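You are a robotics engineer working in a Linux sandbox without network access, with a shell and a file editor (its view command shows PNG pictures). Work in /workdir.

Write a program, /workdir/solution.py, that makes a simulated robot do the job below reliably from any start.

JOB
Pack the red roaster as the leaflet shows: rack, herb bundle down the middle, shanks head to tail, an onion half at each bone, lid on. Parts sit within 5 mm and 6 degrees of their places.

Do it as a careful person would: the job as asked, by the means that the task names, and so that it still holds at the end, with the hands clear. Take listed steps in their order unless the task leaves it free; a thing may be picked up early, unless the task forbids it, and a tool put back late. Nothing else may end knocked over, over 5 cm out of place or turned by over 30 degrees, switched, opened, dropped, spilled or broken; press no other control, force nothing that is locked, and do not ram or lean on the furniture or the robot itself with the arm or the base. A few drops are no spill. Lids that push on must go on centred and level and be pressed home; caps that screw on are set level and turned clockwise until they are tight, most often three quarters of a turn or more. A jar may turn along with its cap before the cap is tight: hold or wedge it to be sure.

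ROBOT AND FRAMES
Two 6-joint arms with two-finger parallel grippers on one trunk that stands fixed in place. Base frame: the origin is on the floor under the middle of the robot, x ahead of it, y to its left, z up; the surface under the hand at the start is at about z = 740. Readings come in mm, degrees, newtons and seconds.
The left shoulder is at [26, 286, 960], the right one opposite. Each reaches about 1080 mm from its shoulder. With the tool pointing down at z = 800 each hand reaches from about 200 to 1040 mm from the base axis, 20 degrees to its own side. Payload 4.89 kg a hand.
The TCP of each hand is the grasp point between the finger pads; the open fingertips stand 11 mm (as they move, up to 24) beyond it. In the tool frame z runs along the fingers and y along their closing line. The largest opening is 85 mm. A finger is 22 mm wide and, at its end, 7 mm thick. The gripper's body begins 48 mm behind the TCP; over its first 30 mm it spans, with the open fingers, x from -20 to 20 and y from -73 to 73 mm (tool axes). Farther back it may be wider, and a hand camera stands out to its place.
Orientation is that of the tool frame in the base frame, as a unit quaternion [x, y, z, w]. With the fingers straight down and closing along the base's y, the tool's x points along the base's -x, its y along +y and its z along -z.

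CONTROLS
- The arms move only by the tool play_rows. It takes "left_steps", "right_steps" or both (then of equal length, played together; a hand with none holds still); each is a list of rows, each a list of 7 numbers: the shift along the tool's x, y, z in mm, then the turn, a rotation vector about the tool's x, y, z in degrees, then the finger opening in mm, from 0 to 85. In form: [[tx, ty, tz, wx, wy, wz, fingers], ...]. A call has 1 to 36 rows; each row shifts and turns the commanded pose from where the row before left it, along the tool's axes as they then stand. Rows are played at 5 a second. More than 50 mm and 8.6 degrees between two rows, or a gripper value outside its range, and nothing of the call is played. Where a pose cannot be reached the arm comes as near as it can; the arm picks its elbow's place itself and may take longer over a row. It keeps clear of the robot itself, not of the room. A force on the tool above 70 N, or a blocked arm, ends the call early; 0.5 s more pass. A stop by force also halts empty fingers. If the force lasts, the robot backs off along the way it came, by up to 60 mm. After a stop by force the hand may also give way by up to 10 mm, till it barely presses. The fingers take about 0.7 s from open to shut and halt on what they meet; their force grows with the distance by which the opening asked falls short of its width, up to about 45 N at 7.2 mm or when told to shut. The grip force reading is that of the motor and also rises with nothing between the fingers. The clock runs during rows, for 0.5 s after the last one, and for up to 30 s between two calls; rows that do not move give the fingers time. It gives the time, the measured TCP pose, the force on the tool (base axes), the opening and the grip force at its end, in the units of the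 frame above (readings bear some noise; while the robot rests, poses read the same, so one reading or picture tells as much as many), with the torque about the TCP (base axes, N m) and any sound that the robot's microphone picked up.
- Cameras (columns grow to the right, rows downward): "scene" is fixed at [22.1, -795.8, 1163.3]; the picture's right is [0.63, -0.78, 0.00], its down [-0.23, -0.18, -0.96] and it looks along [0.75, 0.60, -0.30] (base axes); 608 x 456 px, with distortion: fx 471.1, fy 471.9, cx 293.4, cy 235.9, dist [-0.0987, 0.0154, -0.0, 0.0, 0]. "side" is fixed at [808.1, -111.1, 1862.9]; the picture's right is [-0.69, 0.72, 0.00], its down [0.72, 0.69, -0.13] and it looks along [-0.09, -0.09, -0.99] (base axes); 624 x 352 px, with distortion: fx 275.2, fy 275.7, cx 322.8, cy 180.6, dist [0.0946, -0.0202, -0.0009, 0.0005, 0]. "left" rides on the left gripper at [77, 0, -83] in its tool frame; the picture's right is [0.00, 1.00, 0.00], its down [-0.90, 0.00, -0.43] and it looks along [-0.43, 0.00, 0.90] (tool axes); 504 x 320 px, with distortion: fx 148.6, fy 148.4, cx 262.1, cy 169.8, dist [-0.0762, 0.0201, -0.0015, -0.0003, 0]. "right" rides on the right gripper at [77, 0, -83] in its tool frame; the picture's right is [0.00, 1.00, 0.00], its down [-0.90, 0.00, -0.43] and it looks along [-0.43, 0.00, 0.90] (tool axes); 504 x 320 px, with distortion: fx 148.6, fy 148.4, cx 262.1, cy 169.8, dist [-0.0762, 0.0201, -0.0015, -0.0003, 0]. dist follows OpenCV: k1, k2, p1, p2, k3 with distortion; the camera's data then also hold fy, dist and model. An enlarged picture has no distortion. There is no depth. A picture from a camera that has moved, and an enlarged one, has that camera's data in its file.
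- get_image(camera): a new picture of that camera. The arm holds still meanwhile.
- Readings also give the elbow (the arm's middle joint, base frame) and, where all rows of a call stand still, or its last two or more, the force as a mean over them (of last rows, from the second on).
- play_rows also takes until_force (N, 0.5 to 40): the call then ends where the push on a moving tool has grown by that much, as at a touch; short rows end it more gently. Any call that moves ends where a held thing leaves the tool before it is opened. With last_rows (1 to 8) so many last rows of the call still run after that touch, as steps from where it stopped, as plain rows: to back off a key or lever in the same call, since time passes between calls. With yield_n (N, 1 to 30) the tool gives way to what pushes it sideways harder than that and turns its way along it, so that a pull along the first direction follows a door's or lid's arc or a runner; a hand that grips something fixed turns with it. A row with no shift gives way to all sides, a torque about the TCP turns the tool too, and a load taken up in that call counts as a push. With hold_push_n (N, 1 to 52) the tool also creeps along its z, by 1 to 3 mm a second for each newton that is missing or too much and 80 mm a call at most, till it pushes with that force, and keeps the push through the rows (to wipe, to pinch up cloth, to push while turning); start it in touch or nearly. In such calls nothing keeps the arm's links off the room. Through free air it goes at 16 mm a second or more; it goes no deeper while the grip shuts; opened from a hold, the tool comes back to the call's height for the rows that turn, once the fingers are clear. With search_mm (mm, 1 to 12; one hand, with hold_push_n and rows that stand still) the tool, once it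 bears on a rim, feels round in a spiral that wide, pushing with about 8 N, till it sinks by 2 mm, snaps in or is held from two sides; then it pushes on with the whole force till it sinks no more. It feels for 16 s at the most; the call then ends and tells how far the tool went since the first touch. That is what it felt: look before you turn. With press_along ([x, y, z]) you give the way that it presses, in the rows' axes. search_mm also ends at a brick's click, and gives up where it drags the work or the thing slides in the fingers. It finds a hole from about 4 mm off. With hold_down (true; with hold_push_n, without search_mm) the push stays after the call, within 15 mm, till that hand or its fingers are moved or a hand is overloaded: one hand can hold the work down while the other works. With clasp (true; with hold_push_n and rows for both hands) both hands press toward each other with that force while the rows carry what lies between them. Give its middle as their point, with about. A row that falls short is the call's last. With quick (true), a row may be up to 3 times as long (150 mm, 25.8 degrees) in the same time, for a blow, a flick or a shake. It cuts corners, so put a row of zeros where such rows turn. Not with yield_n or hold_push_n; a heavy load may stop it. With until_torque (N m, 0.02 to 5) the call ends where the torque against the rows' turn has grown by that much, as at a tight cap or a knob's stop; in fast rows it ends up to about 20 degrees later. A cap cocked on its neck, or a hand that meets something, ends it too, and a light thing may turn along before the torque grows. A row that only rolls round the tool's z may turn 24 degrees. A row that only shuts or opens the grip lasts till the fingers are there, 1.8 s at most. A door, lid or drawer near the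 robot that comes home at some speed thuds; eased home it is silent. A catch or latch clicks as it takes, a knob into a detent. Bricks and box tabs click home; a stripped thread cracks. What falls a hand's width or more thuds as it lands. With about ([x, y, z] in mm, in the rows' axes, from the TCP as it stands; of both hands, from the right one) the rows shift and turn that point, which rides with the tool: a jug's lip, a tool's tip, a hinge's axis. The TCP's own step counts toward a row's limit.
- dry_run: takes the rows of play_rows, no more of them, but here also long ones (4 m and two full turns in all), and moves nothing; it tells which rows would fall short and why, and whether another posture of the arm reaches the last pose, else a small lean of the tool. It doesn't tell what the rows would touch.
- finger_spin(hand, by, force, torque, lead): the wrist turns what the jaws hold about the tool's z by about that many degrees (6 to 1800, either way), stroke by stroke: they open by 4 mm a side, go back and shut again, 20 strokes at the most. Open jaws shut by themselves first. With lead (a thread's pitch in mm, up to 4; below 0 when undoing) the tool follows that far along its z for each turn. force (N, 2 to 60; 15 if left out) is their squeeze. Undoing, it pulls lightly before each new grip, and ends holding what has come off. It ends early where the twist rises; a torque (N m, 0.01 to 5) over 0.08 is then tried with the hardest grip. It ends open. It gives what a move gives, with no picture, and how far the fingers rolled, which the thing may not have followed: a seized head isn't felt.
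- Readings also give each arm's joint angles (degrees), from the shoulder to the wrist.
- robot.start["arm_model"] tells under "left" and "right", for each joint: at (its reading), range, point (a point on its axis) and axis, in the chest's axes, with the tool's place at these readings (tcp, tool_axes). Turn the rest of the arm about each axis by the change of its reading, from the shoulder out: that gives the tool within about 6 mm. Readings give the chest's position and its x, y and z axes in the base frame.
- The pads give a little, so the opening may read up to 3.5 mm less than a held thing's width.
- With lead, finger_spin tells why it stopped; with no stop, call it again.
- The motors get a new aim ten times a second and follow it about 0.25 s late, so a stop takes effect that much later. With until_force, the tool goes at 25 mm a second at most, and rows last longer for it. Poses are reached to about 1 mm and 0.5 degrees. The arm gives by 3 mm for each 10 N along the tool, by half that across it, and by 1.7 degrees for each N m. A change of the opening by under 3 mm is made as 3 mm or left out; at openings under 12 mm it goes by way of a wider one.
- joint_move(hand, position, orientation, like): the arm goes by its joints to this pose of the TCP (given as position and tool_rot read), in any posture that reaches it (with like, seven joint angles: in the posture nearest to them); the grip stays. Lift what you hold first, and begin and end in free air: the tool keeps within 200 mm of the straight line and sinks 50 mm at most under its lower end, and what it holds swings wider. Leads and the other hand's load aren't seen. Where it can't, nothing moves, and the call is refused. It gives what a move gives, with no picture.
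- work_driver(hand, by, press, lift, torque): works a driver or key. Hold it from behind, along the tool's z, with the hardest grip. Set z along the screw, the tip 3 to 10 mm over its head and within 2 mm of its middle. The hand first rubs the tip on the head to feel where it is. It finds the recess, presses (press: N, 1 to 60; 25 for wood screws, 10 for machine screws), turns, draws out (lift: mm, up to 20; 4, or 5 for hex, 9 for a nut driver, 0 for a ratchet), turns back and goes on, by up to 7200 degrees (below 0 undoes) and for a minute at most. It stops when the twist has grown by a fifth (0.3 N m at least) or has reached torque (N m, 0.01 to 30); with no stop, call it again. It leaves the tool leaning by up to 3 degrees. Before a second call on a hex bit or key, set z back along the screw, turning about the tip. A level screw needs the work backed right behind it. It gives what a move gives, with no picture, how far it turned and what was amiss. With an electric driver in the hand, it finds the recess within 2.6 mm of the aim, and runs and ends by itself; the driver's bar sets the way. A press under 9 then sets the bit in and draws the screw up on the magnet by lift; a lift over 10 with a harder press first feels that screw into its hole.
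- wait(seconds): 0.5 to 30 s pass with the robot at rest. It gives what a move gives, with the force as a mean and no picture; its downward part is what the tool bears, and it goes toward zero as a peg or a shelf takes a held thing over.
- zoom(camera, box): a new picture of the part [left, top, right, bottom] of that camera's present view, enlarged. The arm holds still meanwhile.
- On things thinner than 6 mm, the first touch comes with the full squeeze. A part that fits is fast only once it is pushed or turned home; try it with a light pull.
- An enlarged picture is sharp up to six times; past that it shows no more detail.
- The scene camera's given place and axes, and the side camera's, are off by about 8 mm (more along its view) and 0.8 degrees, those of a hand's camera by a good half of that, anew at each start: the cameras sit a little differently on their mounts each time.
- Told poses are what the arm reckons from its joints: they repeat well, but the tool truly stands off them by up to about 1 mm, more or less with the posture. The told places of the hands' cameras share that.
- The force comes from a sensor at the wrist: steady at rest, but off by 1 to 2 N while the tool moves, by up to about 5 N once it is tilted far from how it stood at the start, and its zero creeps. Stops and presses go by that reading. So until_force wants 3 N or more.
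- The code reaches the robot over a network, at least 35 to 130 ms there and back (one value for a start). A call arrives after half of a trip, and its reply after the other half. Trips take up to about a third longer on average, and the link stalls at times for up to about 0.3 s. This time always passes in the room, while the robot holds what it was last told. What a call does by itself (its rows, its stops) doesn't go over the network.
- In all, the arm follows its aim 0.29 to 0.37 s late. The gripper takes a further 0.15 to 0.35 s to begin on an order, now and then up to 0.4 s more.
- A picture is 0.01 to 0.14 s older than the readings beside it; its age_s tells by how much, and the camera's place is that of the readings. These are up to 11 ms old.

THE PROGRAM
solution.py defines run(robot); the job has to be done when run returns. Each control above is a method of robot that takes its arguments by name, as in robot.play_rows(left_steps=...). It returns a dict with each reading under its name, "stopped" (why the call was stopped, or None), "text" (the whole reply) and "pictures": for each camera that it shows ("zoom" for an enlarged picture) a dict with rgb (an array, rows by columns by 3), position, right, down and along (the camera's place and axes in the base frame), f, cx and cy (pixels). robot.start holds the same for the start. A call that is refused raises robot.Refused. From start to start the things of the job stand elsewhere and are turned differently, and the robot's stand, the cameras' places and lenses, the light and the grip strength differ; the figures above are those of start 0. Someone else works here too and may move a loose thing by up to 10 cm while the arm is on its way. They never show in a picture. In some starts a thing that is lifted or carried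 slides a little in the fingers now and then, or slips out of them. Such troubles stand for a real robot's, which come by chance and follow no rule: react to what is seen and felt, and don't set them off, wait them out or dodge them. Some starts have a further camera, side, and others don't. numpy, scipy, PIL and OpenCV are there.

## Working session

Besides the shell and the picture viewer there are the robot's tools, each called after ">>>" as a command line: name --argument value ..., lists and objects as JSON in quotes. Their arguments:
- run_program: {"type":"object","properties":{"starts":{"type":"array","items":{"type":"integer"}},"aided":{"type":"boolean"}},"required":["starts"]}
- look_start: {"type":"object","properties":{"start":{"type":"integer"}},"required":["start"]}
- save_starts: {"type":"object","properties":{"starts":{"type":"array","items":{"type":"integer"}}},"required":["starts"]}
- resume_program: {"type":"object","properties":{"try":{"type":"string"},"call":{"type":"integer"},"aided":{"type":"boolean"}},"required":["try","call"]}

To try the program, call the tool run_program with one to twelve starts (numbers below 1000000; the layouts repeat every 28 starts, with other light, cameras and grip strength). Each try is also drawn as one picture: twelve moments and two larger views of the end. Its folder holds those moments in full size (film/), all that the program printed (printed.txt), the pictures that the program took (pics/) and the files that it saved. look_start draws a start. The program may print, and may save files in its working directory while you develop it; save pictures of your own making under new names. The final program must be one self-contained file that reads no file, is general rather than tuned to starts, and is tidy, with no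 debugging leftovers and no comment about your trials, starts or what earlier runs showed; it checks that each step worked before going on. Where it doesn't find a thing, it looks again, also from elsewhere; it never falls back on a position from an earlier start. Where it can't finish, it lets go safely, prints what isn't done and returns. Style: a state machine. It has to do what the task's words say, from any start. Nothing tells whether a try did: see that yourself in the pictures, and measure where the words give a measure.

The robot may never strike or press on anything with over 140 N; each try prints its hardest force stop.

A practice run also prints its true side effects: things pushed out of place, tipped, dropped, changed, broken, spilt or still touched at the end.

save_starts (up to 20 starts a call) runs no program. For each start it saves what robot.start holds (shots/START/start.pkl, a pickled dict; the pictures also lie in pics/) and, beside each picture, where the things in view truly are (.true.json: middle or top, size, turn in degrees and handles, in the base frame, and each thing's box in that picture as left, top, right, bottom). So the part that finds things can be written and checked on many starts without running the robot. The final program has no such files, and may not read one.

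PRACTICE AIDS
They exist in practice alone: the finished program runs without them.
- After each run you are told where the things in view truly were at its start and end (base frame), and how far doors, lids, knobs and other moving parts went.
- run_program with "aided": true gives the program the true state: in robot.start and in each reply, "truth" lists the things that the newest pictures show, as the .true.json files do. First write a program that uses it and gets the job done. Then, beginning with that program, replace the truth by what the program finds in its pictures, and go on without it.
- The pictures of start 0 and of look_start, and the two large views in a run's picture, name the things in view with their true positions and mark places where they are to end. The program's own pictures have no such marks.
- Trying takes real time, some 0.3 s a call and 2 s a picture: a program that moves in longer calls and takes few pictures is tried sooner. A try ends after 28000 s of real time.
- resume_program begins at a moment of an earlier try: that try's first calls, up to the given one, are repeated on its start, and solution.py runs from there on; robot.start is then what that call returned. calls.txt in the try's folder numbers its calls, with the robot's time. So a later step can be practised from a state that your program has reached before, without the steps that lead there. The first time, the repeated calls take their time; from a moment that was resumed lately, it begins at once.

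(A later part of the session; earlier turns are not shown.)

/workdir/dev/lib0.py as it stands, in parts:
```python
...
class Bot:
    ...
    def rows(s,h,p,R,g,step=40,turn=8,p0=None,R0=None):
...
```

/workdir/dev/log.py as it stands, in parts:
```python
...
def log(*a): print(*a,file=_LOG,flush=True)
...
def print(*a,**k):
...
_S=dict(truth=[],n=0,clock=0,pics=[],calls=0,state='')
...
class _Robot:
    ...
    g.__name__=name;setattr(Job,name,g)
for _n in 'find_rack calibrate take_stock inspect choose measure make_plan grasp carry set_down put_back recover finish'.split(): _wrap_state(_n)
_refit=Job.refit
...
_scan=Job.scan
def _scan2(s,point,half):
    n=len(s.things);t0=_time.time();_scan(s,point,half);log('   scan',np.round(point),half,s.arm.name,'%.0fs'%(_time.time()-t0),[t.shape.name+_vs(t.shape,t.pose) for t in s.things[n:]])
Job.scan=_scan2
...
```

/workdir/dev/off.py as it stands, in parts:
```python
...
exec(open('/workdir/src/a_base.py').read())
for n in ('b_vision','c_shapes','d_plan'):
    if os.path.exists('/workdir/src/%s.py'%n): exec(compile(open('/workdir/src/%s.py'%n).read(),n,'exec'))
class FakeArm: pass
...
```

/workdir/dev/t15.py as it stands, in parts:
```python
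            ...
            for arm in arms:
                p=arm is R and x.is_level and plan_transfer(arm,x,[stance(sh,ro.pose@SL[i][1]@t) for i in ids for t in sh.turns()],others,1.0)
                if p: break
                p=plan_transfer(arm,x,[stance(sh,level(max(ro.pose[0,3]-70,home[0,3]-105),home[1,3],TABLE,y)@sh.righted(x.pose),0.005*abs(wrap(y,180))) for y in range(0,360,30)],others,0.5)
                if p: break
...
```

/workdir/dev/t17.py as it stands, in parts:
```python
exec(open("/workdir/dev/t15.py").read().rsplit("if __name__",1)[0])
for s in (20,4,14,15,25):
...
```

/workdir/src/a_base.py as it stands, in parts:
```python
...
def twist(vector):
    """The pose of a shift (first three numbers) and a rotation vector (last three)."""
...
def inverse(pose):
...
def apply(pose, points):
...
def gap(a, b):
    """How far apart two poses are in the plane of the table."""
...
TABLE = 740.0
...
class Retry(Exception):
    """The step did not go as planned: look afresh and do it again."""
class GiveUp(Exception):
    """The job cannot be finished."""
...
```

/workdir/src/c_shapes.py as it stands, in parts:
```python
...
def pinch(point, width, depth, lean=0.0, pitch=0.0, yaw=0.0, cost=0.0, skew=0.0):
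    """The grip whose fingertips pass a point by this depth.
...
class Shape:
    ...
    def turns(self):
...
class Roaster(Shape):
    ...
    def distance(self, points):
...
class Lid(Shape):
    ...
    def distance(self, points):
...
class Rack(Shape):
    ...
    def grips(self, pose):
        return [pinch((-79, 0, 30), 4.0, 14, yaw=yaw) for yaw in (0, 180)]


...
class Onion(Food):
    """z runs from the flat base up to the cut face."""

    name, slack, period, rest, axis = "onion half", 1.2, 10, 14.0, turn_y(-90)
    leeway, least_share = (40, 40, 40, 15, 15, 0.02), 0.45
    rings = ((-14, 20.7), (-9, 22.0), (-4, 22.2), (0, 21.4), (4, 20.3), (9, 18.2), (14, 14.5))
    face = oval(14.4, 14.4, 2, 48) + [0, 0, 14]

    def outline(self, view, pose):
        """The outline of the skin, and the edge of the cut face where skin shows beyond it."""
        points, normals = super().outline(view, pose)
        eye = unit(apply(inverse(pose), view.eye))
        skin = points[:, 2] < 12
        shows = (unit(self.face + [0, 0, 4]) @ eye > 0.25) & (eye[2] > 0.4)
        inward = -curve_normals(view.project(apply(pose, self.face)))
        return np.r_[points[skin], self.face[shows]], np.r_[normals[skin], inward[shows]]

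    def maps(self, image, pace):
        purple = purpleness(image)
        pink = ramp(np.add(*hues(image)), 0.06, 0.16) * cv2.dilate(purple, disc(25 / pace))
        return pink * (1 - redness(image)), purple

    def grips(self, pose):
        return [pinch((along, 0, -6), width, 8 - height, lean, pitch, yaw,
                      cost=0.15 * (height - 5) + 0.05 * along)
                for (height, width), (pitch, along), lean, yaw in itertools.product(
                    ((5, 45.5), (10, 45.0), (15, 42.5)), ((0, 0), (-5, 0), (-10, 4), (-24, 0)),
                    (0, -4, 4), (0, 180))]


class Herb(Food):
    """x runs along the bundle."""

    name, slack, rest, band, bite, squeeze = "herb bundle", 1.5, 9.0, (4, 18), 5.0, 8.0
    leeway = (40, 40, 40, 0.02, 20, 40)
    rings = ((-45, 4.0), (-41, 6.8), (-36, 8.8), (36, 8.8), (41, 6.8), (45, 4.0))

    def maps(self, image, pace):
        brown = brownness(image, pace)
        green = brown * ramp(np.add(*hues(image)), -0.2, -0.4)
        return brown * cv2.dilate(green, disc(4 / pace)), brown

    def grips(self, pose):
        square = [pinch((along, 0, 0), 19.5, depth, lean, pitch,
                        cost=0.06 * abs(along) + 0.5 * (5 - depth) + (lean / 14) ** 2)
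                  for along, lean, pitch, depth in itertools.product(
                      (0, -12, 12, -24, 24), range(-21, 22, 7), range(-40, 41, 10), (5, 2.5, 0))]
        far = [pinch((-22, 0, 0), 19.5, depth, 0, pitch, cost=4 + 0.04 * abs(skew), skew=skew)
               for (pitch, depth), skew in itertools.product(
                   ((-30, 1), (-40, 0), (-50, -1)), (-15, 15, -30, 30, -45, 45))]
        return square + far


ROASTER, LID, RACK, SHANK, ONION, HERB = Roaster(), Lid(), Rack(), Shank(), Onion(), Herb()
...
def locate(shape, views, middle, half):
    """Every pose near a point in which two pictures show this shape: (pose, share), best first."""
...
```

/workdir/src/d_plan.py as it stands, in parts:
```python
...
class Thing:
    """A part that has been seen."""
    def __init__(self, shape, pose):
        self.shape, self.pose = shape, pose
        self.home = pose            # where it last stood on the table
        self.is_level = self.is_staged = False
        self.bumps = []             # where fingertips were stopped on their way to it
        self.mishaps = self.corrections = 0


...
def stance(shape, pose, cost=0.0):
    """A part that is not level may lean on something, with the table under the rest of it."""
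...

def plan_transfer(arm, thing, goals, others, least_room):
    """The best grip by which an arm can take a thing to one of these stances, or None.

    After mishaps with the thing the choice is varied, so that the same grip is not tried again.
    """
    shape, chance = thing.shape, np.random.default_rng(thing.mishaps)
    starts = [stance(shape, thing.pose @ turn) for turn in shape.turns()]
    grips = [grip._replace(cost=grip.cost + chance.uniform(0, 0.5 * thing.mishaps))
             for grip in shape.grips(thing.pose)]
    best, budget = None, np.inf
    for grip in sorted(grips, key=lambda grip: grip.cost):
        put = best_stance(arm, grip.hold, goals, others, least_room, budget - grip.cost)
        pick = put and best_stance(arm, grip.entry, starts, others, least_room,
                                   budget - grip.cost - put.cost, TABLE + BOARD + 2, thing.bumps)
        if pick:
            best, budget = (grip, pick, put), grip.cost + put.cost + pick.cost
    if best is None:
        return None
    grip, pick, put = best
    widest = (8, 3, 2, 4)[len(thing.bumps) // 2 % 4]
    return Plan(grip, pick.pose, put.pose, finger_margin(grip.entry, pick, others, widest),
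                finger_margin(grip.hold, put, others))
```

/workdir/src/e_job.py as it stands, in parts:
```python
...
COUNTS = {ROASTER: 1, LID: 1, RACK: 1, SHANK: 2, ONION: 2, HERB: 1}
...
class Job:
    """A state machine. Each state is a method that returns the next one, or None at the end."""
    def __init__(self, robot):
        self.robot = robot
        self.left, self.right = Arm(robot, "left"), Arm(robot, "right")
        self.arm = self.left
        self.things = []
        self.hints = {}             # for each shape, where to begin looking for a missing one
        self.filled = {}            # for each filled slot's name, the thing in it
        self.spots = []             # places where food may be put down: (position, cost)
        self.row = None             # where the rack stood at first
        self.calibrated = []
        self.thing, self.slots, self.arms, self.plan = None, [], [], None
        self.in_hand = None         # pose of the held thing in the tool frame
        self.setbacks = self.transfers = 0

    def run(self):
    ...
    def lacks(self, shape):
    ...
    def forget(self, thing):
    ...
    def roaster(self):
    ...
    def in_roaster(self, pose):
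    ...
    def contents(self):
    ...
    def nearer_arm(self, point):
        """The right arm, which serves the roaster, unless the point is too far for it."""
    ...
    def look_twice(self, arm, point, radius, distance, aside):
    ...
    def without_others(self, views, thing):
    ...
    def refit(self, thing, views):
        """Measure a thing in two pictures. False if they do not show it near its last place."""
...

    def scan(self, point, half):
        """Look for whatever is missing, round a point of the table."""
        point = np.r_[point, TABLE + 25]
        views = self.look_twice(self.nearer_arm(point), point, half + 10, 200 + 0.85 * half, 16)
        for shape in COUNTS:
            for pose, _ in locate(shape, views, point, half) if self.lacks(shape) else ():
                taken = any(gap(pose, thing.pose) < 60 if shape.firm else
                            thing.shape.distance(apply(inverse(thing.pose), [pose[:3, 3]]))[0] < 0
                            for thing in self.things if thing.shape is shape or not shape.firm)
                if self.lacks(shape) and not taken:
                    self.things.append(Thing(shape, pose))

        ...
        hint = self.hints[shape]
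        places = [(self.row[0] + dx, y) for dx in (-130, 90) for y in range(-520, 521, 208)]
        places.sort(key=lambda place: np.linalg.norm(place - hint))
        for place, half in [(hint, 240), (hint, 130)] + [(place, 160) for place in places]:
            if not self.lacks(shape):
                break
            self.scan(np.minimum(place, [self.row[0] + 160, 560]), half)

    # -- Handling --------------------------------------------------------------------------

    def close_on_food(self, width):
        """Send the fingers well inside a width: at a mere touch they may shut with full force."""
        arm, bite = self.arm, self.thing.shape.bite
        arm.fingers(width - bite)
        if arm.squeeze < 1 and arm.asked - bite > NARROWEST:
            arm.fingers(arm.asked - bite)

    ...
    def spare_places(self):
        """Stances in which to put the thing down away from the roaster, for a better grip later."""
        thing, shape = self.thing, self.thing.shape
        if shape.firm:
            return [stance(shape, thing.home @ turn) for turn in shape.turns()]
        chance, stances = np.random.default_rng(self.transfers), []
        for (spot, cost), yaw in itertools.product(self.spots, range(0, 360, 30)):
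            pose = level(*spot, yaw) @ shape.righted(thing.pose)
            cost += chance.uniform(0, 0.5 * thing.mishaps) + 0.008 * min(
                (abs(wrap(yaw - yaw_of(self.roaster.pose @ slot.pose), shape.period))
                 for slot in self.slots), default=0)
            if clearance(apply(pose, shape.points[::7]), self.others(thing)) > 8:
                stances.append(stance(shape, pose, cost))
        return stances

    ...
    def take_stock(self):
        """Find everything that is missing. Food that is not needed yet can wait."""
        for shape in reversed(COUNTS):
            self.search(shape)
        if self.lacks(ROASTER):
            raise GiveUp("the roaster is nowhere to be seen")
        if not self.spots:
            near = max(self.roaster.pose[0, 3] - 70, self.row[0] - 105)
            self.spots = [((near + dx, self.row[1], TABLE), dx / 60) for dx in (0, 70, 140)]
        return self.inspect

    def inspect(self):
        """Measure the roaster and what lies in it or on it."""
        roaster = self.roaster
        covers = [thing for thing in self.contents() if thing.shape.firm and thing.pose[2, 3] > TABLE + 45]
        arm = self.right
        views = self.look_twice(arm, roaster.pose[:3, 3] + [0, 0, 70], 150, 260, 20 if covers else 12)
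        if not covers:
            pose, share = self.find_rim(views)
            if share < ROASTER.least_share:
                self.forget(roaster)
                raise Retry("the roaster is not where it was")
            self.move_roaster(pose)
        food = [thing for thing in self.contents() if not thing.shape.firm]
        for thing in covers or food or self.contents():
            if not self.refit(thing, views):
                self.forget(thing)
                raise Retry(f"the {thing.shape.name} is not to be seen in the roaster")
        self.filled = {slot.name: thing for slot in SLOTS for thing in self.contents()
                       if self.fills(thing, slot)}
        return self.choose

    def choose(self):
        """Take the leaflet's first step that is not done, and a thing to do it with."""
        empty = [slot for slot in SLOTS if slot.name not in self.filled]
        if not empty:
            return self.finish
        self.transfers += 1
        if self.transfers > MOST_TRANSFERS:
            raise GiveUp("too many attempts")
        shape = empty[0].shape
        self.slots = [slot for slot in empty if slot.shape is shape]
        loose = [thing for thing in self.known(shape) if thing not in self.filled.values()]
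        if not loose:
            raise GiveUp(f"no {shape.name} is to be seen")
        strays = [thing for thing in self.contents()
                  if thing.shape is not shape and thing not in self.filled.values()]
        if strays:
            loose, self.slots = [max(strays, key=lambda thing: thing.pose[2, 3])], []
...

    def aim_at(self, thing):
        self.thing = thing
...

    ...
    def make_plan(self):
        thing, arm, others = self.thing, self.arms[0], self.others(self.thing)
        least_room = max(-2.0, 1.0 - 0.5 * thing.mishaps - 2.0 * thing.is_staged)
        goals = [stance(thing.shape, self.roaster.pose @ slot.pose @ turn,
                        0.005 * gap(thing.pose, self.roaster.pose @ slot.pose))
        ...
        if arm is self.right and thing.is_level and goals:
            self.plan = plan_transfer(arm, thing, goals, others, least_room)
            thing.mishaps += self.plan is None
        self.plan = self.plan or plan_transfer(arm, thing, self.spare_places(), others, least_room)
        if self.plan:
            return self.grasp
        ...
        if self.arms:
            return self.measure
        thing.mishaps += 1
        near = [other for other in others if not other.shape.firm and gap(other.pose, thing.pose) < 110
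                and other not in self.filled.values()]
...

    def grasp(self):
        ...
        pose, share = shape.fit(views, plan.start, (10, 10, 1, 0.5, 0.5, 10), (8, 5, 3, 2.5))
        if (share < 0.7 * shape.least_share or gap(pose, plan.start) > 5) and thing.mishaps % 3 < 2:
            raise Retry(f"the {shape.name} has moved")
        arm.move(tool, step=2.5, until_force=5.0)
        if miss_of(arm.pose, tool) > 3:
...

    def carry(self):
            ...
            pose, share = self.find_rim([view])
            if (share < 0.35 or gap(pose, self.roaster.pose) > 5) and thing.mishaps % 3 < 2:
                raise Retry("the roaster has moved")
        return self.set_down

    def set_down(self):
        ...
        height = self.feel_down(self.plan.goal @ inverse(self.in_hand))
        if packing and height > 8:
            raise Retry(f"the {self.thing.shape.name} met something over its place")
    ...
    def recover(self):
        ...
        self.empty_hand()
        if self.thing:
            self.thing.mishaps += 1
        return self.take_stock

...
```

```bash
cd /workdir && python3 - <<'E'
def sub(f,a,b,n=1):
    s=open(f).read();assert s.count(a)==n,(f,a,s.count(a));open(f,'w').write(s.replace(a,b))
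def between(f,a,b,new):
    s=open(f).read();i=s.index(a);j=s.index(b,i);open(f,'w').write(s[:i]+new+s[j:])
A,B,C,D,E=['src/%s.py'%n for n in('a_base','b_vision','c_shapes','d_plan','e_job')]
sub(C,'''        return [pinch((-79, 0, 30), 4.0, 14, yaw=yaw) for yaw in (0, 180)]''',
'''        """By the edges of a handle, which keeps the rack from sagging; else by its faces."""
        return ([pinch((-79, 0, 32), 26.0, 0, yaw=yaw) for yaw in (-90, 90)]
                + [pinch((-79, 0, 16), 4.0, 0, yaw=yaw, cost=4) for yaw in (0, 180)])''')
sub(C,'"onion half", 1.2, 10, 14.0','"onion half", 1.2, 5, 14.0')
between(C,'''        return [pinch((along, 0, -6), width''','''class Herb''','''        """The higher the fingertips, the more room they leave and the less sure is their hold."""
        heights = (5, 45.5, 0.0), (10, 45.0, 0.3), (12, 44.3, 1.2), (15, 42.5, 4.5)
        return [pinch((along, 0, -6), width, 8 - height, lean, pitch, yaw, cost + 0.05 * along)
                for (height, width, cost), (pitch, along), lean, yaw in itertools.product(
                    heights, ((0, 0), (-5, 0), (-10, 4), (-24, 0)), (0, -4, 4), (0, 180))]


''')
sub(D,"        self.mishaps = self.corrections = 0\n","        self.corrections = 0\n")
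between(D,'def plan_transfer','    best, budget = None, np.inf','''def plan_transfer(arm, thing, goals, others, mishaps):
    """The best grip by which an arm can take a thing to one of these stances, or None.

    After mishaps a sure hold counts for more and room for less, and the choice is varied.
    """
    shape, chance = thing.shape, np.random.default_rng(mishaps)
    least_room = max(-2.0, 0.5 - 0.5 * mishaps - 1.5 * thing.is_staged)
    starts = [stance(shape, thing.pose @ turn) for turn in shape.turns()]
    grips = [grip._replace(cost=grip.cost * (1 + 0.3 * mishaps) + chance.uniform(0, 0.4 * mishaps))
             for grip in shape.grips(thing.pose)]
''')
sub(E,'''        self.setbacks = self.transfers = 0
''','''        self.fruitless = []         # the shapes sought in vain on the whole table
        self.most_filled = 0
        self.mishaps = 0            # since the job last got further
        self.alarms = 0             # checks in a row at which something seemed to have moved
        self.setbacks = self.transfers = 0
''')
between(E,'    def scan(','    # -- Handling','''    def scan(self, point, half, aside=16):
        """Look for whatever is missing, round a point of the table."""
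        point = np.r_[point, TABLE + 25]
        views = self.look_twice(self.nearer_arm(point), point, half + 10, 200 + 0.85 * half, aside)
        for shape in COUNTS:
            rest = self.without_others(views, None)
            for pose, _ in locate(shape, rest, point, half) if self.lacks(shape) else ():
                taken = any(gap(pose, thing.pose) < 60 if shape.firm else
                            thing.shape.distance(apply(inverse(thing.pose), [pose[:3, 3]]))[0] < 0
                            for thing in self.things if thing.shape is shape or not shape.firm)
                if self.lacks(shape) and not taken:
                    self.things.append(Thing(shape, pose))

    def seek(self, shape, scans):
        for scan in scans:
            if self.lacks(shape):
                self.scan(*scan)

    def seek_everywhere(self, shape):
        places = [(self.row[0] + dx, y) for dx in (-130, 90) for y in range(-520, 521, 208)]
        places.sort(key=lambda place: np.linalg.norm(place - self.hints[shape]))
        self.seek(shape, [(place, 160) for place in places])

    def verify(self, is_unmoved, name):
        """Act on a single picture's word that something has moved, unless it always says so."""
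        if not is_unmoved and self.alarms < 2:
            self.alarms += 1
            raise Retry(f"the {name} has moved")

''')
sub(E,"chance.uniform(0, 0.5 * thing.mishaps)","chance.uniform(0, 0.4 * self.mishaps)")
sub(E,'''        """Find everything that is missing. Food that is not needed yet can wait."""
        for shape in reversed(COUNTS):
            self.search(shape)
''','''        """Look for what is missing, where it is likeliest to be."""
        for shape in reversed(COUNTS):
            place = np.minimum(self.hints[shape], [self.row[0] + 160, 560])
            self.seek(shape, [(place, 240), (place, 130)])
        self.seek_everywhere(ROASTER)
''')
between(E,'''        shape = empty[0].shape
''','''    def aim_at''','''        if len(self.filled) > self.most_filled:
            self.most_filled, self.mishaps = len(self.filled), 0
        shape = empty[0].shape
        self.slots = [slot for slot in empty if slot.shape is shape]
        loose = [thing for thing in self.things if thing not in self.filled.values()]
        strays = [thing for thing in self.contents() if thing in loose]
        if strays:
            stray = max(strays, key=lambda thing: thing.pose[2, 3] - thing.shape.rest
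                        + 6 * (thing.shape is not shape))
            if stray.shape is not shape:
                self.slots = []
            return self.aim_at(stray)
        if self.lacks(shape) and self.fruitless.count(shape) < 2:
            return self.search
        loose = [thing for thing in loose if thing.shape is shape]
        if not loose:
            raise GiveUp(f"no {shape.name} is to be seen")
        return self.aim_at(min(loose, key=lambda thing: gap(thing.pose, self.roaster.pose)))

    def search(self):
        """Look in the roaster and all over the table for the part that is needed next."""
        shape, middle = self.slots[0].shape, self.roaster.pose[:2, 3]
        self.seek(shape, [(middle, 110, 8), (middle, 110, 22)])
        self.seek_everywhere(shape)
        if self.lacks(shape):
            self.fruitless.append(shape)
        return self.inspect

''')
sub(E,'''        if not self.refit(thing, views):
            self.forget(thing)
            print(f"The {shape.name} is not where it was.")
            return self.take_stock
''','''        before = thing.pose
        if not self.refit(thing, views):
            self.forget(thing)
            print(f"The {shape.name} is not where it was.")
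            return self.take_stock
        if gap(before, thing.pose) > 15:
            return self.choose
''')
sub(E,'''        least_room = max(-2.0, 1.0 - 0.5 * thing.mishaps - 2.0 * thing.is_staged)
''','')
sub(E,'''            self.plan = plan_transfer(arm, thing, goals, others, least_room)
            thing.mishaps += self.plan is None
        self.plan = self.plan or plan_transfer(arm, thing, self.spare_places(), others, least_room)
''','''            self.plan = plan_transfer(arm, thing, goals, others, self.mishaps)
            self.mishaps += self.plan is None and thing.is_staged
        self.plan = self.plan or plan_transfer(arm, thing, self.spare_places(), others, self.mishaps)
''')
sub(E,'''        thing.mishaps += 1
        near =''','''        self.mishaps += 1
        near =''')
sub(E,'''        if (share < 0.7 * shape.least_share or gap(pose, plan.start) > 5) and thing.mishaps % 3 < 2:
            raise Retry(f"the {shape.name} has moved")
''','''        self.verify(share > 0.7 * shape.least_share and gap(pose, plan.start) < 5, shape.name)
''')
sub(E,'''            if (share < 0.35 or gap(pose, self.roaster.pose) > 5) and thing.mishaps % 3 < 2:
                raise Retry("the roaster has moved")
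''','''            self.verify(share > 0.35 and gap(pose, self.roaster.pose) < 5, ROASTER.name)
        self.alarms = 0
''')
sub(E,'''        if packing and height > 8:''','''        if packing and height > (6 if self.thing.shape is LID else 8):''')
sub(E,'''        if self.thing:
            self.thing.mishaps += 1
''','''        self.mishaps += 1
''')
sub('dev/log.py',"'find_rack calibrate take_stock inspect","'find_rack calibrate take_stock search inspect")
sub('dev/log.py',"def _scan2(s,point,half):\n    n=len(s.things);t0=_time.time();_scan(s,point,half)","def _scan2(s,point,half,*a):\n    n=len(s.things);t0=_time.time();_scan(s,point,half,*a)")
sub('dev/t15.py',"others,1.0)","others,0)");sub('dev/t15.py',"others,0.5)","others,0)")
E
cat > dev/drop.py <<'E'

# ---- saboteur: lets go of what is carried to the roaster
_DROP=dict(left=None,count={},rng=None)
_P={'rack':0.5,'herb bundle':0.5,'shank':0.75,'onion half':0.6,'lid':0.5}
_MAX={'rack':1,'herb bundle':1,'shank':2,'onion half':2,'lid':1}
_play=_Robot.play_rows
def _play2(s,**k):
    j=_S['job'];a='left' if 'left_steps' in k else 'right';rows=k[a+'_steps']
    if _S['state'] in('carry','set_down') and j.in_hand is not None and _DROP['left'] is not None and np.any(np.array(rows)[:,:6]):
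        pose=j.arm.pose
        for i,r in enumerate(rows):
            pose=pose@twist(r[:6]);p=pose@j.in_hand
            if gap(p,j.plan.goal)<_DROP['left'][0] and pose[2,3]<_DROP['left'][1]:
                _DROP['left']=None;w=min(85,j.arm.opening+14)
                log('    SLIP forced at',(p-j.plan.goal)[:3,3])
                _play(s,**{a+'_steps':rows[:i+1]});_play(s,**{a+'_steps':[[0]*6+[w]]*4});r=dict(_play(s,**{a+'_steps':[[0]*6+[rows[0][6]]]*3}))
                r['stopped']='the held thing left the tool';return r
    return _play(s,**k)
_Robot.play_rows=_play2
_carry=Job.carry
def _carry2(s):
    if _DROP['rng'] is None: _DROP['rng']=np.random.default_rng(int(abs(s.right.mount[0,3])*1000))
    g=_DROP['rng'];n=s.thing.shape.name;_DROP['left']=None
    skip=n=='shank' and len(s.filled)==2 and g.random()<0.6
    if s.in_roaster(s.plan.goal) and not s.in_roaster(s.plan.start) and not skip and g.random()<_P[n] and _DROP['count'].get(n,0)<_MAX[n]:
        _DROP['count'][n]=_DROP['count'].get(n,0)+1
        _DROP['left']=(g.uniform(20,110),2000) if g.random()<0.5 else (10,g.uniform(850,915) if n!='lid' else 2000)
    return _carry(s)
Job.carry=_carry2
E
cat > build.sh <<'E'
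#!/bin/bash
cd /workdir; cat src/a_base.py src/b_vision.py src/c_shapes.py src/d_plan.py src/e_job.py > solution.py
[ "$1" = dev ] && cat dev/log.py >> solution.py
[ -n "$2" ] && cat dev/$2.py >> solution.py
python3 -m py_compile solution.py && wc -l solution.py
E
grep -n "mishaps" src/*.py; ./build.sh dev drop; python3 dev/t15.py 20 0 8 | cut -c1-900
```

```text
src/d_plan.py:101:def plan_transfer(arm, thing, goals, others, mishaps):
src/d_plan.py:104:    After mishaps a sure hold counts for more and room for less, and the choice is varied.
src/d_plan.py:106:    shape, chance = thing.shape, np.random.default_rng(mishaps)
src/d_plan.py:107:    least_room = max(-2.0, 0.5 - 0.5 * mishaps - 1.5 * thing.is_staged)
src/d_plan.py:109:    grips = [grip._replace(cost=grip.cost * (1 + 0.3 * mishaps) + chance.uniform(0, 0.4 * mishaps))
src/e_job.py:41:        self.mishaps = 0            # since the job last got further
src/e_job.py:237:            cost += chance.uniform(0, 0.4 * self.mishaps) + 0.008 * min(
src/e_job.py:321:            self.most_filled, self.mishaps = len(self.filled), 0
src/e_job.py:384:            self.plan = plan_transfer(arm, thing, goals, others, self.mishaps)
src/e_job.py:385:            self.mishaps += self.plan is None and thing.is_staged
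src/e_job.py:386:        self.plan = self.plan or plan_transfer(arm, thing, self.spare_places(), others, self.mishaps)
src/e_job.py:392:        self.mishaps += 1
src/e_job.py:471:        self.mishaps += 1
1774 solution.py
20: R r[x-79 z56 t0/0 s68/88 c12/3.2] H l[x-34 z20 t30/30 s10/20 c12/12.0] r[x-0 z19 t0/0 s-21/-2 c12/12.0] S r[x5 z16 t13/13 s-26/-2 c12/1.1] S l[x-24 z9 t0/0 s-84/18 c12/12.0] r[x16 z16 t13/13 s-26/-3 c12/2.4] O l[x-2 z13 t5/5 s0/19 c12/12.0] r[x-2 z18 t6/6 s-5/55 c12/0.8] O l[x0 z13 t0/0 s-0/18 c12/12.0] r[x-1 z20 t11/11 s-2/52 c12/2.0] L r[x-0 z57 t0/0 s12/-2 c12/12.0] 8s
0: R r[x-79 z56 t0/0 s70/-85 c12/3.2] H l[x-16 z21 t12/12 s-83/35 c12/12.0] r[x-0 z19 t0/0 s-14/5 c12/12.0] S r[x4 z15 t13/13 s-22/7 c12/1.0] S r[x4 z15 t13/13 s153/4 c12/1.0] O r[x-2 z18 t6/6 s-0/58 c12/0.8] O l[x0 z13 t0/0 s2/32 c12/12.0] r[x-2 z18 t6/6 s-2/63 c12/0.8] L r[x-0 z57 t0/0 s22/5 c12/12.0] 11s
8: R r[x-79 z56 t0/0 s70/87 c12/3.2] H l[x-3 z19 t10/10 s-38/29 c12/12.0] r[x-0 z19 t0/0 s-18/-3 c12/12.0] S r[x4 z15 t13/13 s-24/-2 c12/1.0] S r[x-14 z-2 t19/37 s-43/-36 c12/12.0] r[x-14 z12 t25/29 s-11/-31 c12/12.0] r[x7 z16 t13/13 s166/-4 c12/1.5] O r[x-2 z18 t6/6 s0/50 c12/0.8] O r[x-1 z20 t11/11 s-1/-127 c12/2.0] L r[x-0 z57 t0/0 s16/-3 c12/12.0] 11s
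```

```bash
cd /workdir && wc -l src/*.py solution.py && cat build.sh && cat dev/drop.py && cat src/a_base.py
```

```text
   376 src/a_base.py
   212 src/b_vision.py
   438 src/c_shapes.py
   123 src/d_plan.py
   492 src/e_job.py
  1774 solution.py
  3415 total
#!/bin/bash
cd /workdir; cat src/a_base.py src/b_vision.py src/c_shapes.py src/d_plan.py src/e_job.py > solution.py
[ "$1" = dev ] && cat dev/log.py >> solution.py
[ -n "$2" ] && cat dev/$2.py >> solution.py
python3 -m py_compile solution.py && wc -l solution.py

# ---- saboteur: lets go of what is carried to the roaster
_DROP=dict(left=None,count={},rng=None)
_P={'rack':0.5,'herb bundle':0.5,'shank':0.75,'onion half':0.6,'lid':0.5}
_MAX={'rack':1,'herb bundle':1,'shank':2,'onion half':2,'lid':1}
_play=_Robot.play_rows
def _play2(s,**k):
    j=_S['job'];a='left' if 'left_steps' in k else 'right';rows=k[a+'_steps']
    if _S['state'] in('carry','set_down') and j.in_hand is not None and _DROP['left'] is not None and np.any(np.array(rows)[:,:6]):
        pose=j.arm.pose
        for i,r in enumerate(rows):
            pose=pose@twist(r[:6]);p=pose@j.in_hand
            if gap(p,j.plan.goal)<_DROP['left'][0] and pose[2,3]<_DROP['left'][1]:
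                _DROP['left']=None;w=min(85,j.arm.opening+14)
                log('    SLIP forced at',(p-j.plan.goal)[:3,3])
                _play(s,**{a+'_steps':rows[:i+1]});_play(s,**{a+'_steps':[[0]*6+[w]]*4});r=dict(_play(s,**{a+'_steps':[[0]*6+[rows[0][6]]]*3}))
                r['stopped']='the held thing left the tool';return r
    return _play(s,**k)
_Robot.play_rows=_play2
_carry=Job.carry
def _carry2(s):
    if _DROP['rng'] is None: _DROP['rng']=np.random.default_rng(int(abs(s.right.mount[0,3])*1000))
    g=_DROP['rng'];n=s.thing.shape.name;_DROP['left']=None
    skip=n=='shank' and len(s.filled)==2 and g.random()<0.6
    if s.in_roaster(s.plan.goal) and not s.in_roaster(s.plan.start) and not skip and g.random()<_P[n] and _DROP['count'].get(n,0)<_MAX[n]:
        _DROP['count'][n]=_DROP['count'].get(n,0)+1
        _DROP['left']=(g.uniform(20,110),2000) if g.random()<0.5 else (10,g.uniform(850,915) if n!='lid' else 2000)
    return _carry(s)
Job.carry=_carry2
"""Pack the red roaster as its leaflet shows: rack, herb bundle, shanks, onion halves, lid.

Both hand cameras are calibrated on the holes of the rack. Every part is found by fitting its
shape to pictures from these cameras, taken with a grasp that keeps the gripper off its
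neighbours, watched in the hand, set down and measured again. Food that the right arm cannot
take straight to its place is first put on a free spot of the table and stood upright there.

Lengths are in mm, angles in degrees, and a pose is a 4 x 4 matrix.
"""
import copy
import functools
import itertools
from collections import namedtuple

import cv2
import numpy as np
from scipy.ndimage import gaussian_filter1d, map_coordinates
from scipy.optimize import least_squares
from scipy.spatial import cKDTree
from scipy.spatial.transform import Rotation


# ---------------------------------------------------------------------------------------------
# Poses

def shift(x, y, z):
    pose = np.eye(4)
    pose[:3, 3] = x, y, z
    return pose


def twist(vector):
    """The pose of a shift (first three numbers) and a rotation vector (last three)."""
    pose = shift(*vector[:3])
    pose[:3, :3] = cv2.Rodrigues(np.radians(np.asarray(vector[3:6], float)))[0]
    return pose


def untwist(pose):
    return np.r_[pose[:3, 3], Rotation.from_matrix(pose[:3, :3]).as_rotvec(degrees=True)]


def turn_x(angle):
    return twist((0, 0, 0, angle, 0, 0))


def turn_y(angle):
    return twist((0, 0, 0, 0, angle, 0))


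def turn_z(angle):
    return twist((0, 0, 0, 0, 0, angle))


def level(x, y, z, yaw=0.0):
    return shift(x, y, z) @ turn_z(yaw)


def placed(pose, position):
    """The orientation of pose, at another position."""
    pose = pose.copy()
    pose[:3, 3] = position
    return pose


def inverse(pose):
    return np.linalg.inv(pose)


def apply(pose, points):
    return np.asarray(points, float) @ pose[:3, :3].T + pose[:3, 3]


def wrap(angle, period=360.0):
    return (angle + period / 2) % period - period / 2


def yaw_of(pose):
    return np.degrees(np.arctan2(pose[1, 0], pose[0, 0]))


def roll_of(pose):
    return np.degrees(np.arctan2(pose[2, 1], pose[2, 2]))


def pitch_of(pose):
    return -np.degrees(np.arcsin(np.clip(pose[2, 0], -1, 1)))


def tilt_of(pose):
    return np.degrees(np.arccos(np.clip(pose[2, 2], -1, 1)))


def unit(vectors):
    return vectors / np.maximum(np.linalg.norm(vectors, axis=-1, keepdims=True), 1e-9)


def gap(a, b):
    """How far apart two poses are in the plane of the table."""
    return float(np.linalg.norm(a[:2, 3] - b[:2, 3]))


def miss_of(a, b):
    """How far apart two poses are in space."""
    return float(np.linalg.norm(a[:3, 3] - b[:3, 3]))


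def oval(half_x, half_y, power, count):
    """Points round a superellipse."""
    angle = np.linspace(0, 2 * np.pi, count, endpoint=False)
    x, y = half_x * np.cos(angle), half_y * np.sin(angle)
    size = (np.abs(x / half_x) ** power + np.abs(y / half_y) ** power) ** (1 / power)
    return np.c_[x / size, y / size, np.zeros(count)]


# ---------------------------------------------------------------------------------------------
# The gripper, in the tool frame

DOWN = turn_y(180)


def fingertip(opening):
    """How far the fingertips stand beyond the TCP."""
    return np.sqrt(57.5 ** 2 - (opening / 2 - 5.5) ** 2) - 33.0


def fingertips(tool, opening):
    """The middles of both fingertips, for a tool pose."""
    return apply(tool, [(0, side * (opening / 2 + 4), fingertip(opening)) for side in (1, -1)])


def finger_blocks(opening):
    """The links of one finger as convex blocks: half their width in x, and corners in y, z."""
    inner, tip, closed = opening / 2, fingertip(opening), 85.0 - opening
    knuckle = (inner + 31, tip - 47)
    crank = (68 - 0.0013 * closed ** 2, -87.5 + 0.3 * closed)
    return [
        (11.0, [(inner, tip), (inner + 7.5, tip), (inner + 7.5, tip - 37.5), (inner, tip - 37.5)]),
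        (7.5, [(inner + 7, tip - 6.5), (inner + 13.5, tip - 6.5), (inner + 13.5, tip - 38),
               (inner + 7, tip - 38)]),
        (14.0, [(inner + 4, tip - 39), knuckle, crank, (19, -83), (7, -80), (inner, tip - 46)]),
        (19.5, [(0.7 * inner + 9, tip - 60), (19, -83), (7, -80), (0.7 * inner - 3, tip - 60)]),
        (15.0, [(0, -48), (17, -48), (42, -84), (0, -84)]),
    ]


# ---------------------------------------------------------------------------------------------
# Pictures

class View:
    """One enlarged picture from a hand camera."""

    def __init__(self, picture, arm):
        self.rgb = np.asarray(picture["rgb"])
        self.focal, self.centre = picture["f"], np.array([picture["cx"], picture["cy"]])
        self.told = camera_pose(picture)
        self.tool = self.told @ inverse(arm.camera)
        self.opening = arm.opening
        self.size = np.array(self.rgb.shape[1::-1])
        self.colour = cv2.GaussianBlur(self.rgb.astype(np.float32), (0, 0), 0.7)
        self.remount(arm.mount)

    def remount(self, mount):
        """Use this correction of the camera's told pose; mark what the fingers leave in sight."""
        self.pose = self.told @ mount
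        self.eye = self.pose[:3, 3]
        self.free = np.ones(self.rgb.shape[:2], np.uint8)
        for half, corners in finger_blocks(self.opening):
            block = np.array([(x + dx, y + dy, z + dz) for y, z in corners for x in (-half, half)
                              for dx, dy, dz in 1.5 * np.r_[np.eye(3), -np.eye(3)]])
            for side in (1, -1):
                fill_hull(self.free, self.project(apply(self.tool, block * [1, side, 1])), 0)

    def project(self, points, pose=None):
        pose = self.pose if pose is None else pose
        local = (points - pose[:3, 3]) @ pose[:3, :3]
        return self.focal * local[..., :2] / np.maximum(local[..., 2:], 5.0) + self.centre

    def rays(self, pixels):
        flat = (np.asarray(pixels, float) - self.centre) / self.focal
        return flat @ self.pose[:3, :2].T + self.pose[:3, 2]

    def on_plane(self, pixels, z):
        rays = self.rays(pixels)
        return self.eye + rays * (z - self.eye[2]) / np.minimum(rays[..., 2:], -1e-3)

    def mm_per_pixel(self, points):
        return (points - self.eye) @ self.pose[:3, 2] / self.focal

    def sees(self, pixels):
        return sample(self.free, pixels, order=0) > 0

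    def cast(self):
        """The hues of the palest parts of the picture, which should be grey."""
        pale = self.colour.min(2)
        return np.array(hues(np.median(self.colour[pale >= np.percentile(pale, 70)], 0)))


def camera_pose(picture):
    pose = shift(*picture["position"])
    axes = np.array([picture["right"], picture["down"], picture["along"]], float).T
    pose[:3, :3] = Rotation.from_matrix(axes).as_matrix()
    return pose


def sample(image, pixels, order=1):
    """The values of an image at these pixels, zero outside it."""
    if image.ndim == 3:
        return np.stack([sample(image[..., k], pixels) for k in range(image.shape[2])], -1)
    return map_coordinates(image, [pixels[..., 1], pixels[..., 0]], order=order)


def fill_hull(image, pixels, value):
    corners = np.round(np.clip(pixels, -2e4, 2e4) * 8).astype(np.int32)
    cv2.fillConvexPoly(image, cv2.convexHull(corners), value, shift=3)


# ---------------------------------------------------------------------------------------------
# The arms

TABLE = 740.0
TRAVEL = TABLE + 170.0      # height of the TCP at which a hand and its load pass over everything
PARKED = {"left": (340, 680, 1060), "right": (430, -480, 1060)}


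class Retry(Exception):
    """The step did not go as planned: look afresh and do it again."""


class GiveUp(Exception):
    """The job cannot be finished."""


class Arm:
    """Moves one arm and takes its pictures."""

    def __init__(self, robot, name):
        self.robot, self.name = robot, name
        self.side = 1 if name == "left" else -1
        self.reading = robot.start
        self.shoulder = np.add(robot.start["chest position"],
                               robot.start["arm_model"][name]["point"][0])
        picture = robot.start["pictures"][name]
        self.camera = inverse(self.pose) @ camera_pose(picture)
        self.lens = picture["f"], np.array([picture["cx"], picture["cy"]])
        self.frame = np.array(np.shape(picture["rgb"])[1::-1])
        self.mount = np.eye(4)
        self.asked = 85.0

    @property
    def pose(self):
        pose = shift(*self.reading[self.name + "_position"])
        pose[:3, :3] = Rotation.from_quat(self.reading[self.name + "_tool_rot"]).as_matrix()
        return pose

    @property
    def opening(self):
        return self.reading[self.name + "_width"]

    @property
    def squeeze(self):
        return self.reading[self.name + "_finger_force"]

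    def bearing(self, point):
        """The direction from the shoulder to a point."""
        return np.degrees(np.arctan2(*(point - self.shoulder)[1::-1]))

    def reach(self, pose):
        """What is left of the arm's reach (mm) and the last joint's angle, at a tool pose."""
        axis = pose[:3, 2]
        wrist = pose[:3, 3] - 242.0 * axis - self.shoulder
        heading = np.arctan2(wrist[1], wrist[0]) + self.side * np.arcsin(
            134.0 / max(np.hypot(wrist[0], wrist[1]), 135.0))
        ahead = np.array([np.cos(heading), np.sin(heading), 0.0])
        link = unit(np.array([-axis[2] * ahead[0], -axis[2] * ahead[1], axis @ ahead]))
        elbow_span = wrist - 100.0 * link
        spin = np.arctan2(pose[:3, 1] @ link, -pose[:3, 0] @ link)
        return 816.0 - np.hypot(elbow_span @ ahead, elbow_span[2]), -np.degrees(spin)

    def reaches(self, pose, margin=6.0):
        spare, spin = self.reach(pose)
        return spare > margin and abs(spin) < 168.0

    def path(self, start, goal, step, turn):
        """Poses along a straight way on which the last joint keeps within its range."""
        def split(pose):
            lean = np.cross([0, 0, -1.0], pose[:3, 2])
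            lean = unit(lean) * np.degrees(np.arccos(np.clip(-pose[2, 2], -1, 1)))
            yaw = yaw_of(twist(np.r_[0, 0, 0, -lean]) @ pose @ DOWN)
            usual = self.bearing(pose[:3, 3]) + self.reach(pose)[1]
            return np.r_[pose[:3, 3], lean, usual + wrap(yaw - usual)]

        first, last = split(start), split(goal)
        change = last - first
        angle = np.hypot(np.linalg.norm(change[3:6]), change[6]) + 0.2 * np.linalg.norm(change[3:6])
        count = int(max(1, np.ceil(np.linalg.norm(change[:3]) / step), np.ceil(angle / turn)))
        return [twist(q[:6]) @ turn_z(q[6]) @ DOWN for q in np.linspace(first, last, count + 1)[1:]]

    def play(self, poses, **options):
        """Play rows through these poses. Returns why the arm stopped early, or None."""
        poses = [self.pose] + list(poses)
        rows = [[*map(float, untwist(inverse(a) @ b)), float(self.asked)]
                for a, b in zip(poses, poses[1:])]
        for first in range(0, len(rows), 36):
            steps = {self.name + "_steps": rows[first:first + 36]}
            self.reading = self.robot.play_rows(**steps, **options)
            if self.reading["stopped"]:
                return self.reading["stopped"]
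        return None

    def move(self, *goals, step=45.0, turn=7.5, **options):
        poses = [self.pose]
        for goal in goals:
            poses += self.path(poses[-1], goal, step, turn)
        return self.play(poses[1:], **options)

    def go(self, *goals, **options):
        """A move that nothing should stop."""
        reason = self.move(*goals, **options)
        if reason:
            raise Retry(reason)

    def park(self):
        self.go(shift(*PARKED[self.name]) @ DOWN)

    def fingers(self, opening):
        self.asked = float(np.clip(opening, 0.0, 85.0))
        rows = [[0.0] * 6 + [self.asked]] * 3
        self.reading = self.robot.play_rows(**{self.name + "_steps": rows})

    def within_reach(self, pose):
        """The pose, drawn toward the shoulder as far as the arm needs."""
        for _ in range(40):
            spare = self.reach(pose)[0]
            if spare > 6.0:
                break
            pose = shift(*unit(self.shoulder - pose[:3, 3])[:2] * (8.0 - spare), 0) @ pose
        return pose

    def picture(self, points):
        """An enlarged picture that holds these points."""
        local = apply(inverse(self.pose @ self.camera @ self.mount), points)
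        pixels = self.lens[0] * local[:, :2] / np.maximum(local[:, 2:], 5.0) + self.lens[1]
        low, high = np.clip([pixels.min(0), pixels.max(0)], 0, self.frame)
        half = self.frame / 2 * np.clip(((high - low) / self.frame).max(), 1 / 6, 1.0)
        middle = np.clip((low + high) / 2, half, self.frame - half)
        box = [int(round(edge)) for edge in (*(middle - half), *(middle + half))]
        return View(self.robot.zoom(camera=self.name, box=box)["pictures"]["zoom"], self)

    def viewpoint(self, point, distance, slant=8.0, aside=0.0, swing=0.0):
        """A tool pose from which the camera sees a point clear of the fingers.

        The camera stands back from the point by the angle slant, and more where the reach needs
        it. aside moves it sideways by an angle, and swing turns the whole round the point.
        """
        point = np.asarray(point, float)
        bearing = self.bearing(point) + self.side * 9.0
        for extra in range(0, 400, 4):
            back = min(slant + extra, 52.0)
            ease = max(0.0, 1 - max(0, extra - 20) / 60)
            frame = level(*point, bearing + swing * ease)
            away = distance + max(0, slant + extra - 52.0) * 4
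            eye = apply(frame @ turn_y(-back) @ turn_x(-aside), [0, 0, away])
            pose = frame @ turn_y(min(0.0, 13.0 - back)) @ DOWN
            pose = placed(pose, eye - pose[:3, :3] @ self.camera[:3, 3])
            pose[2, 3] = max(pose[2, 3], TRAVEL - 25.0)
            if self.reaches(pose, 12.0):
                break
        return self.within_reach(pose)


def ball(point, radius, rise=None):
    """Points round a place, to frame a picture with."""
    rise = radius if rise is None else rise
    ring = oval(radius, radius, 2, 12) + np.asarray(point, float)
    return np.r_[ring, [np.add(point, [0, 0, rise]), np.add(point, [0, 0, -rise])]]
```

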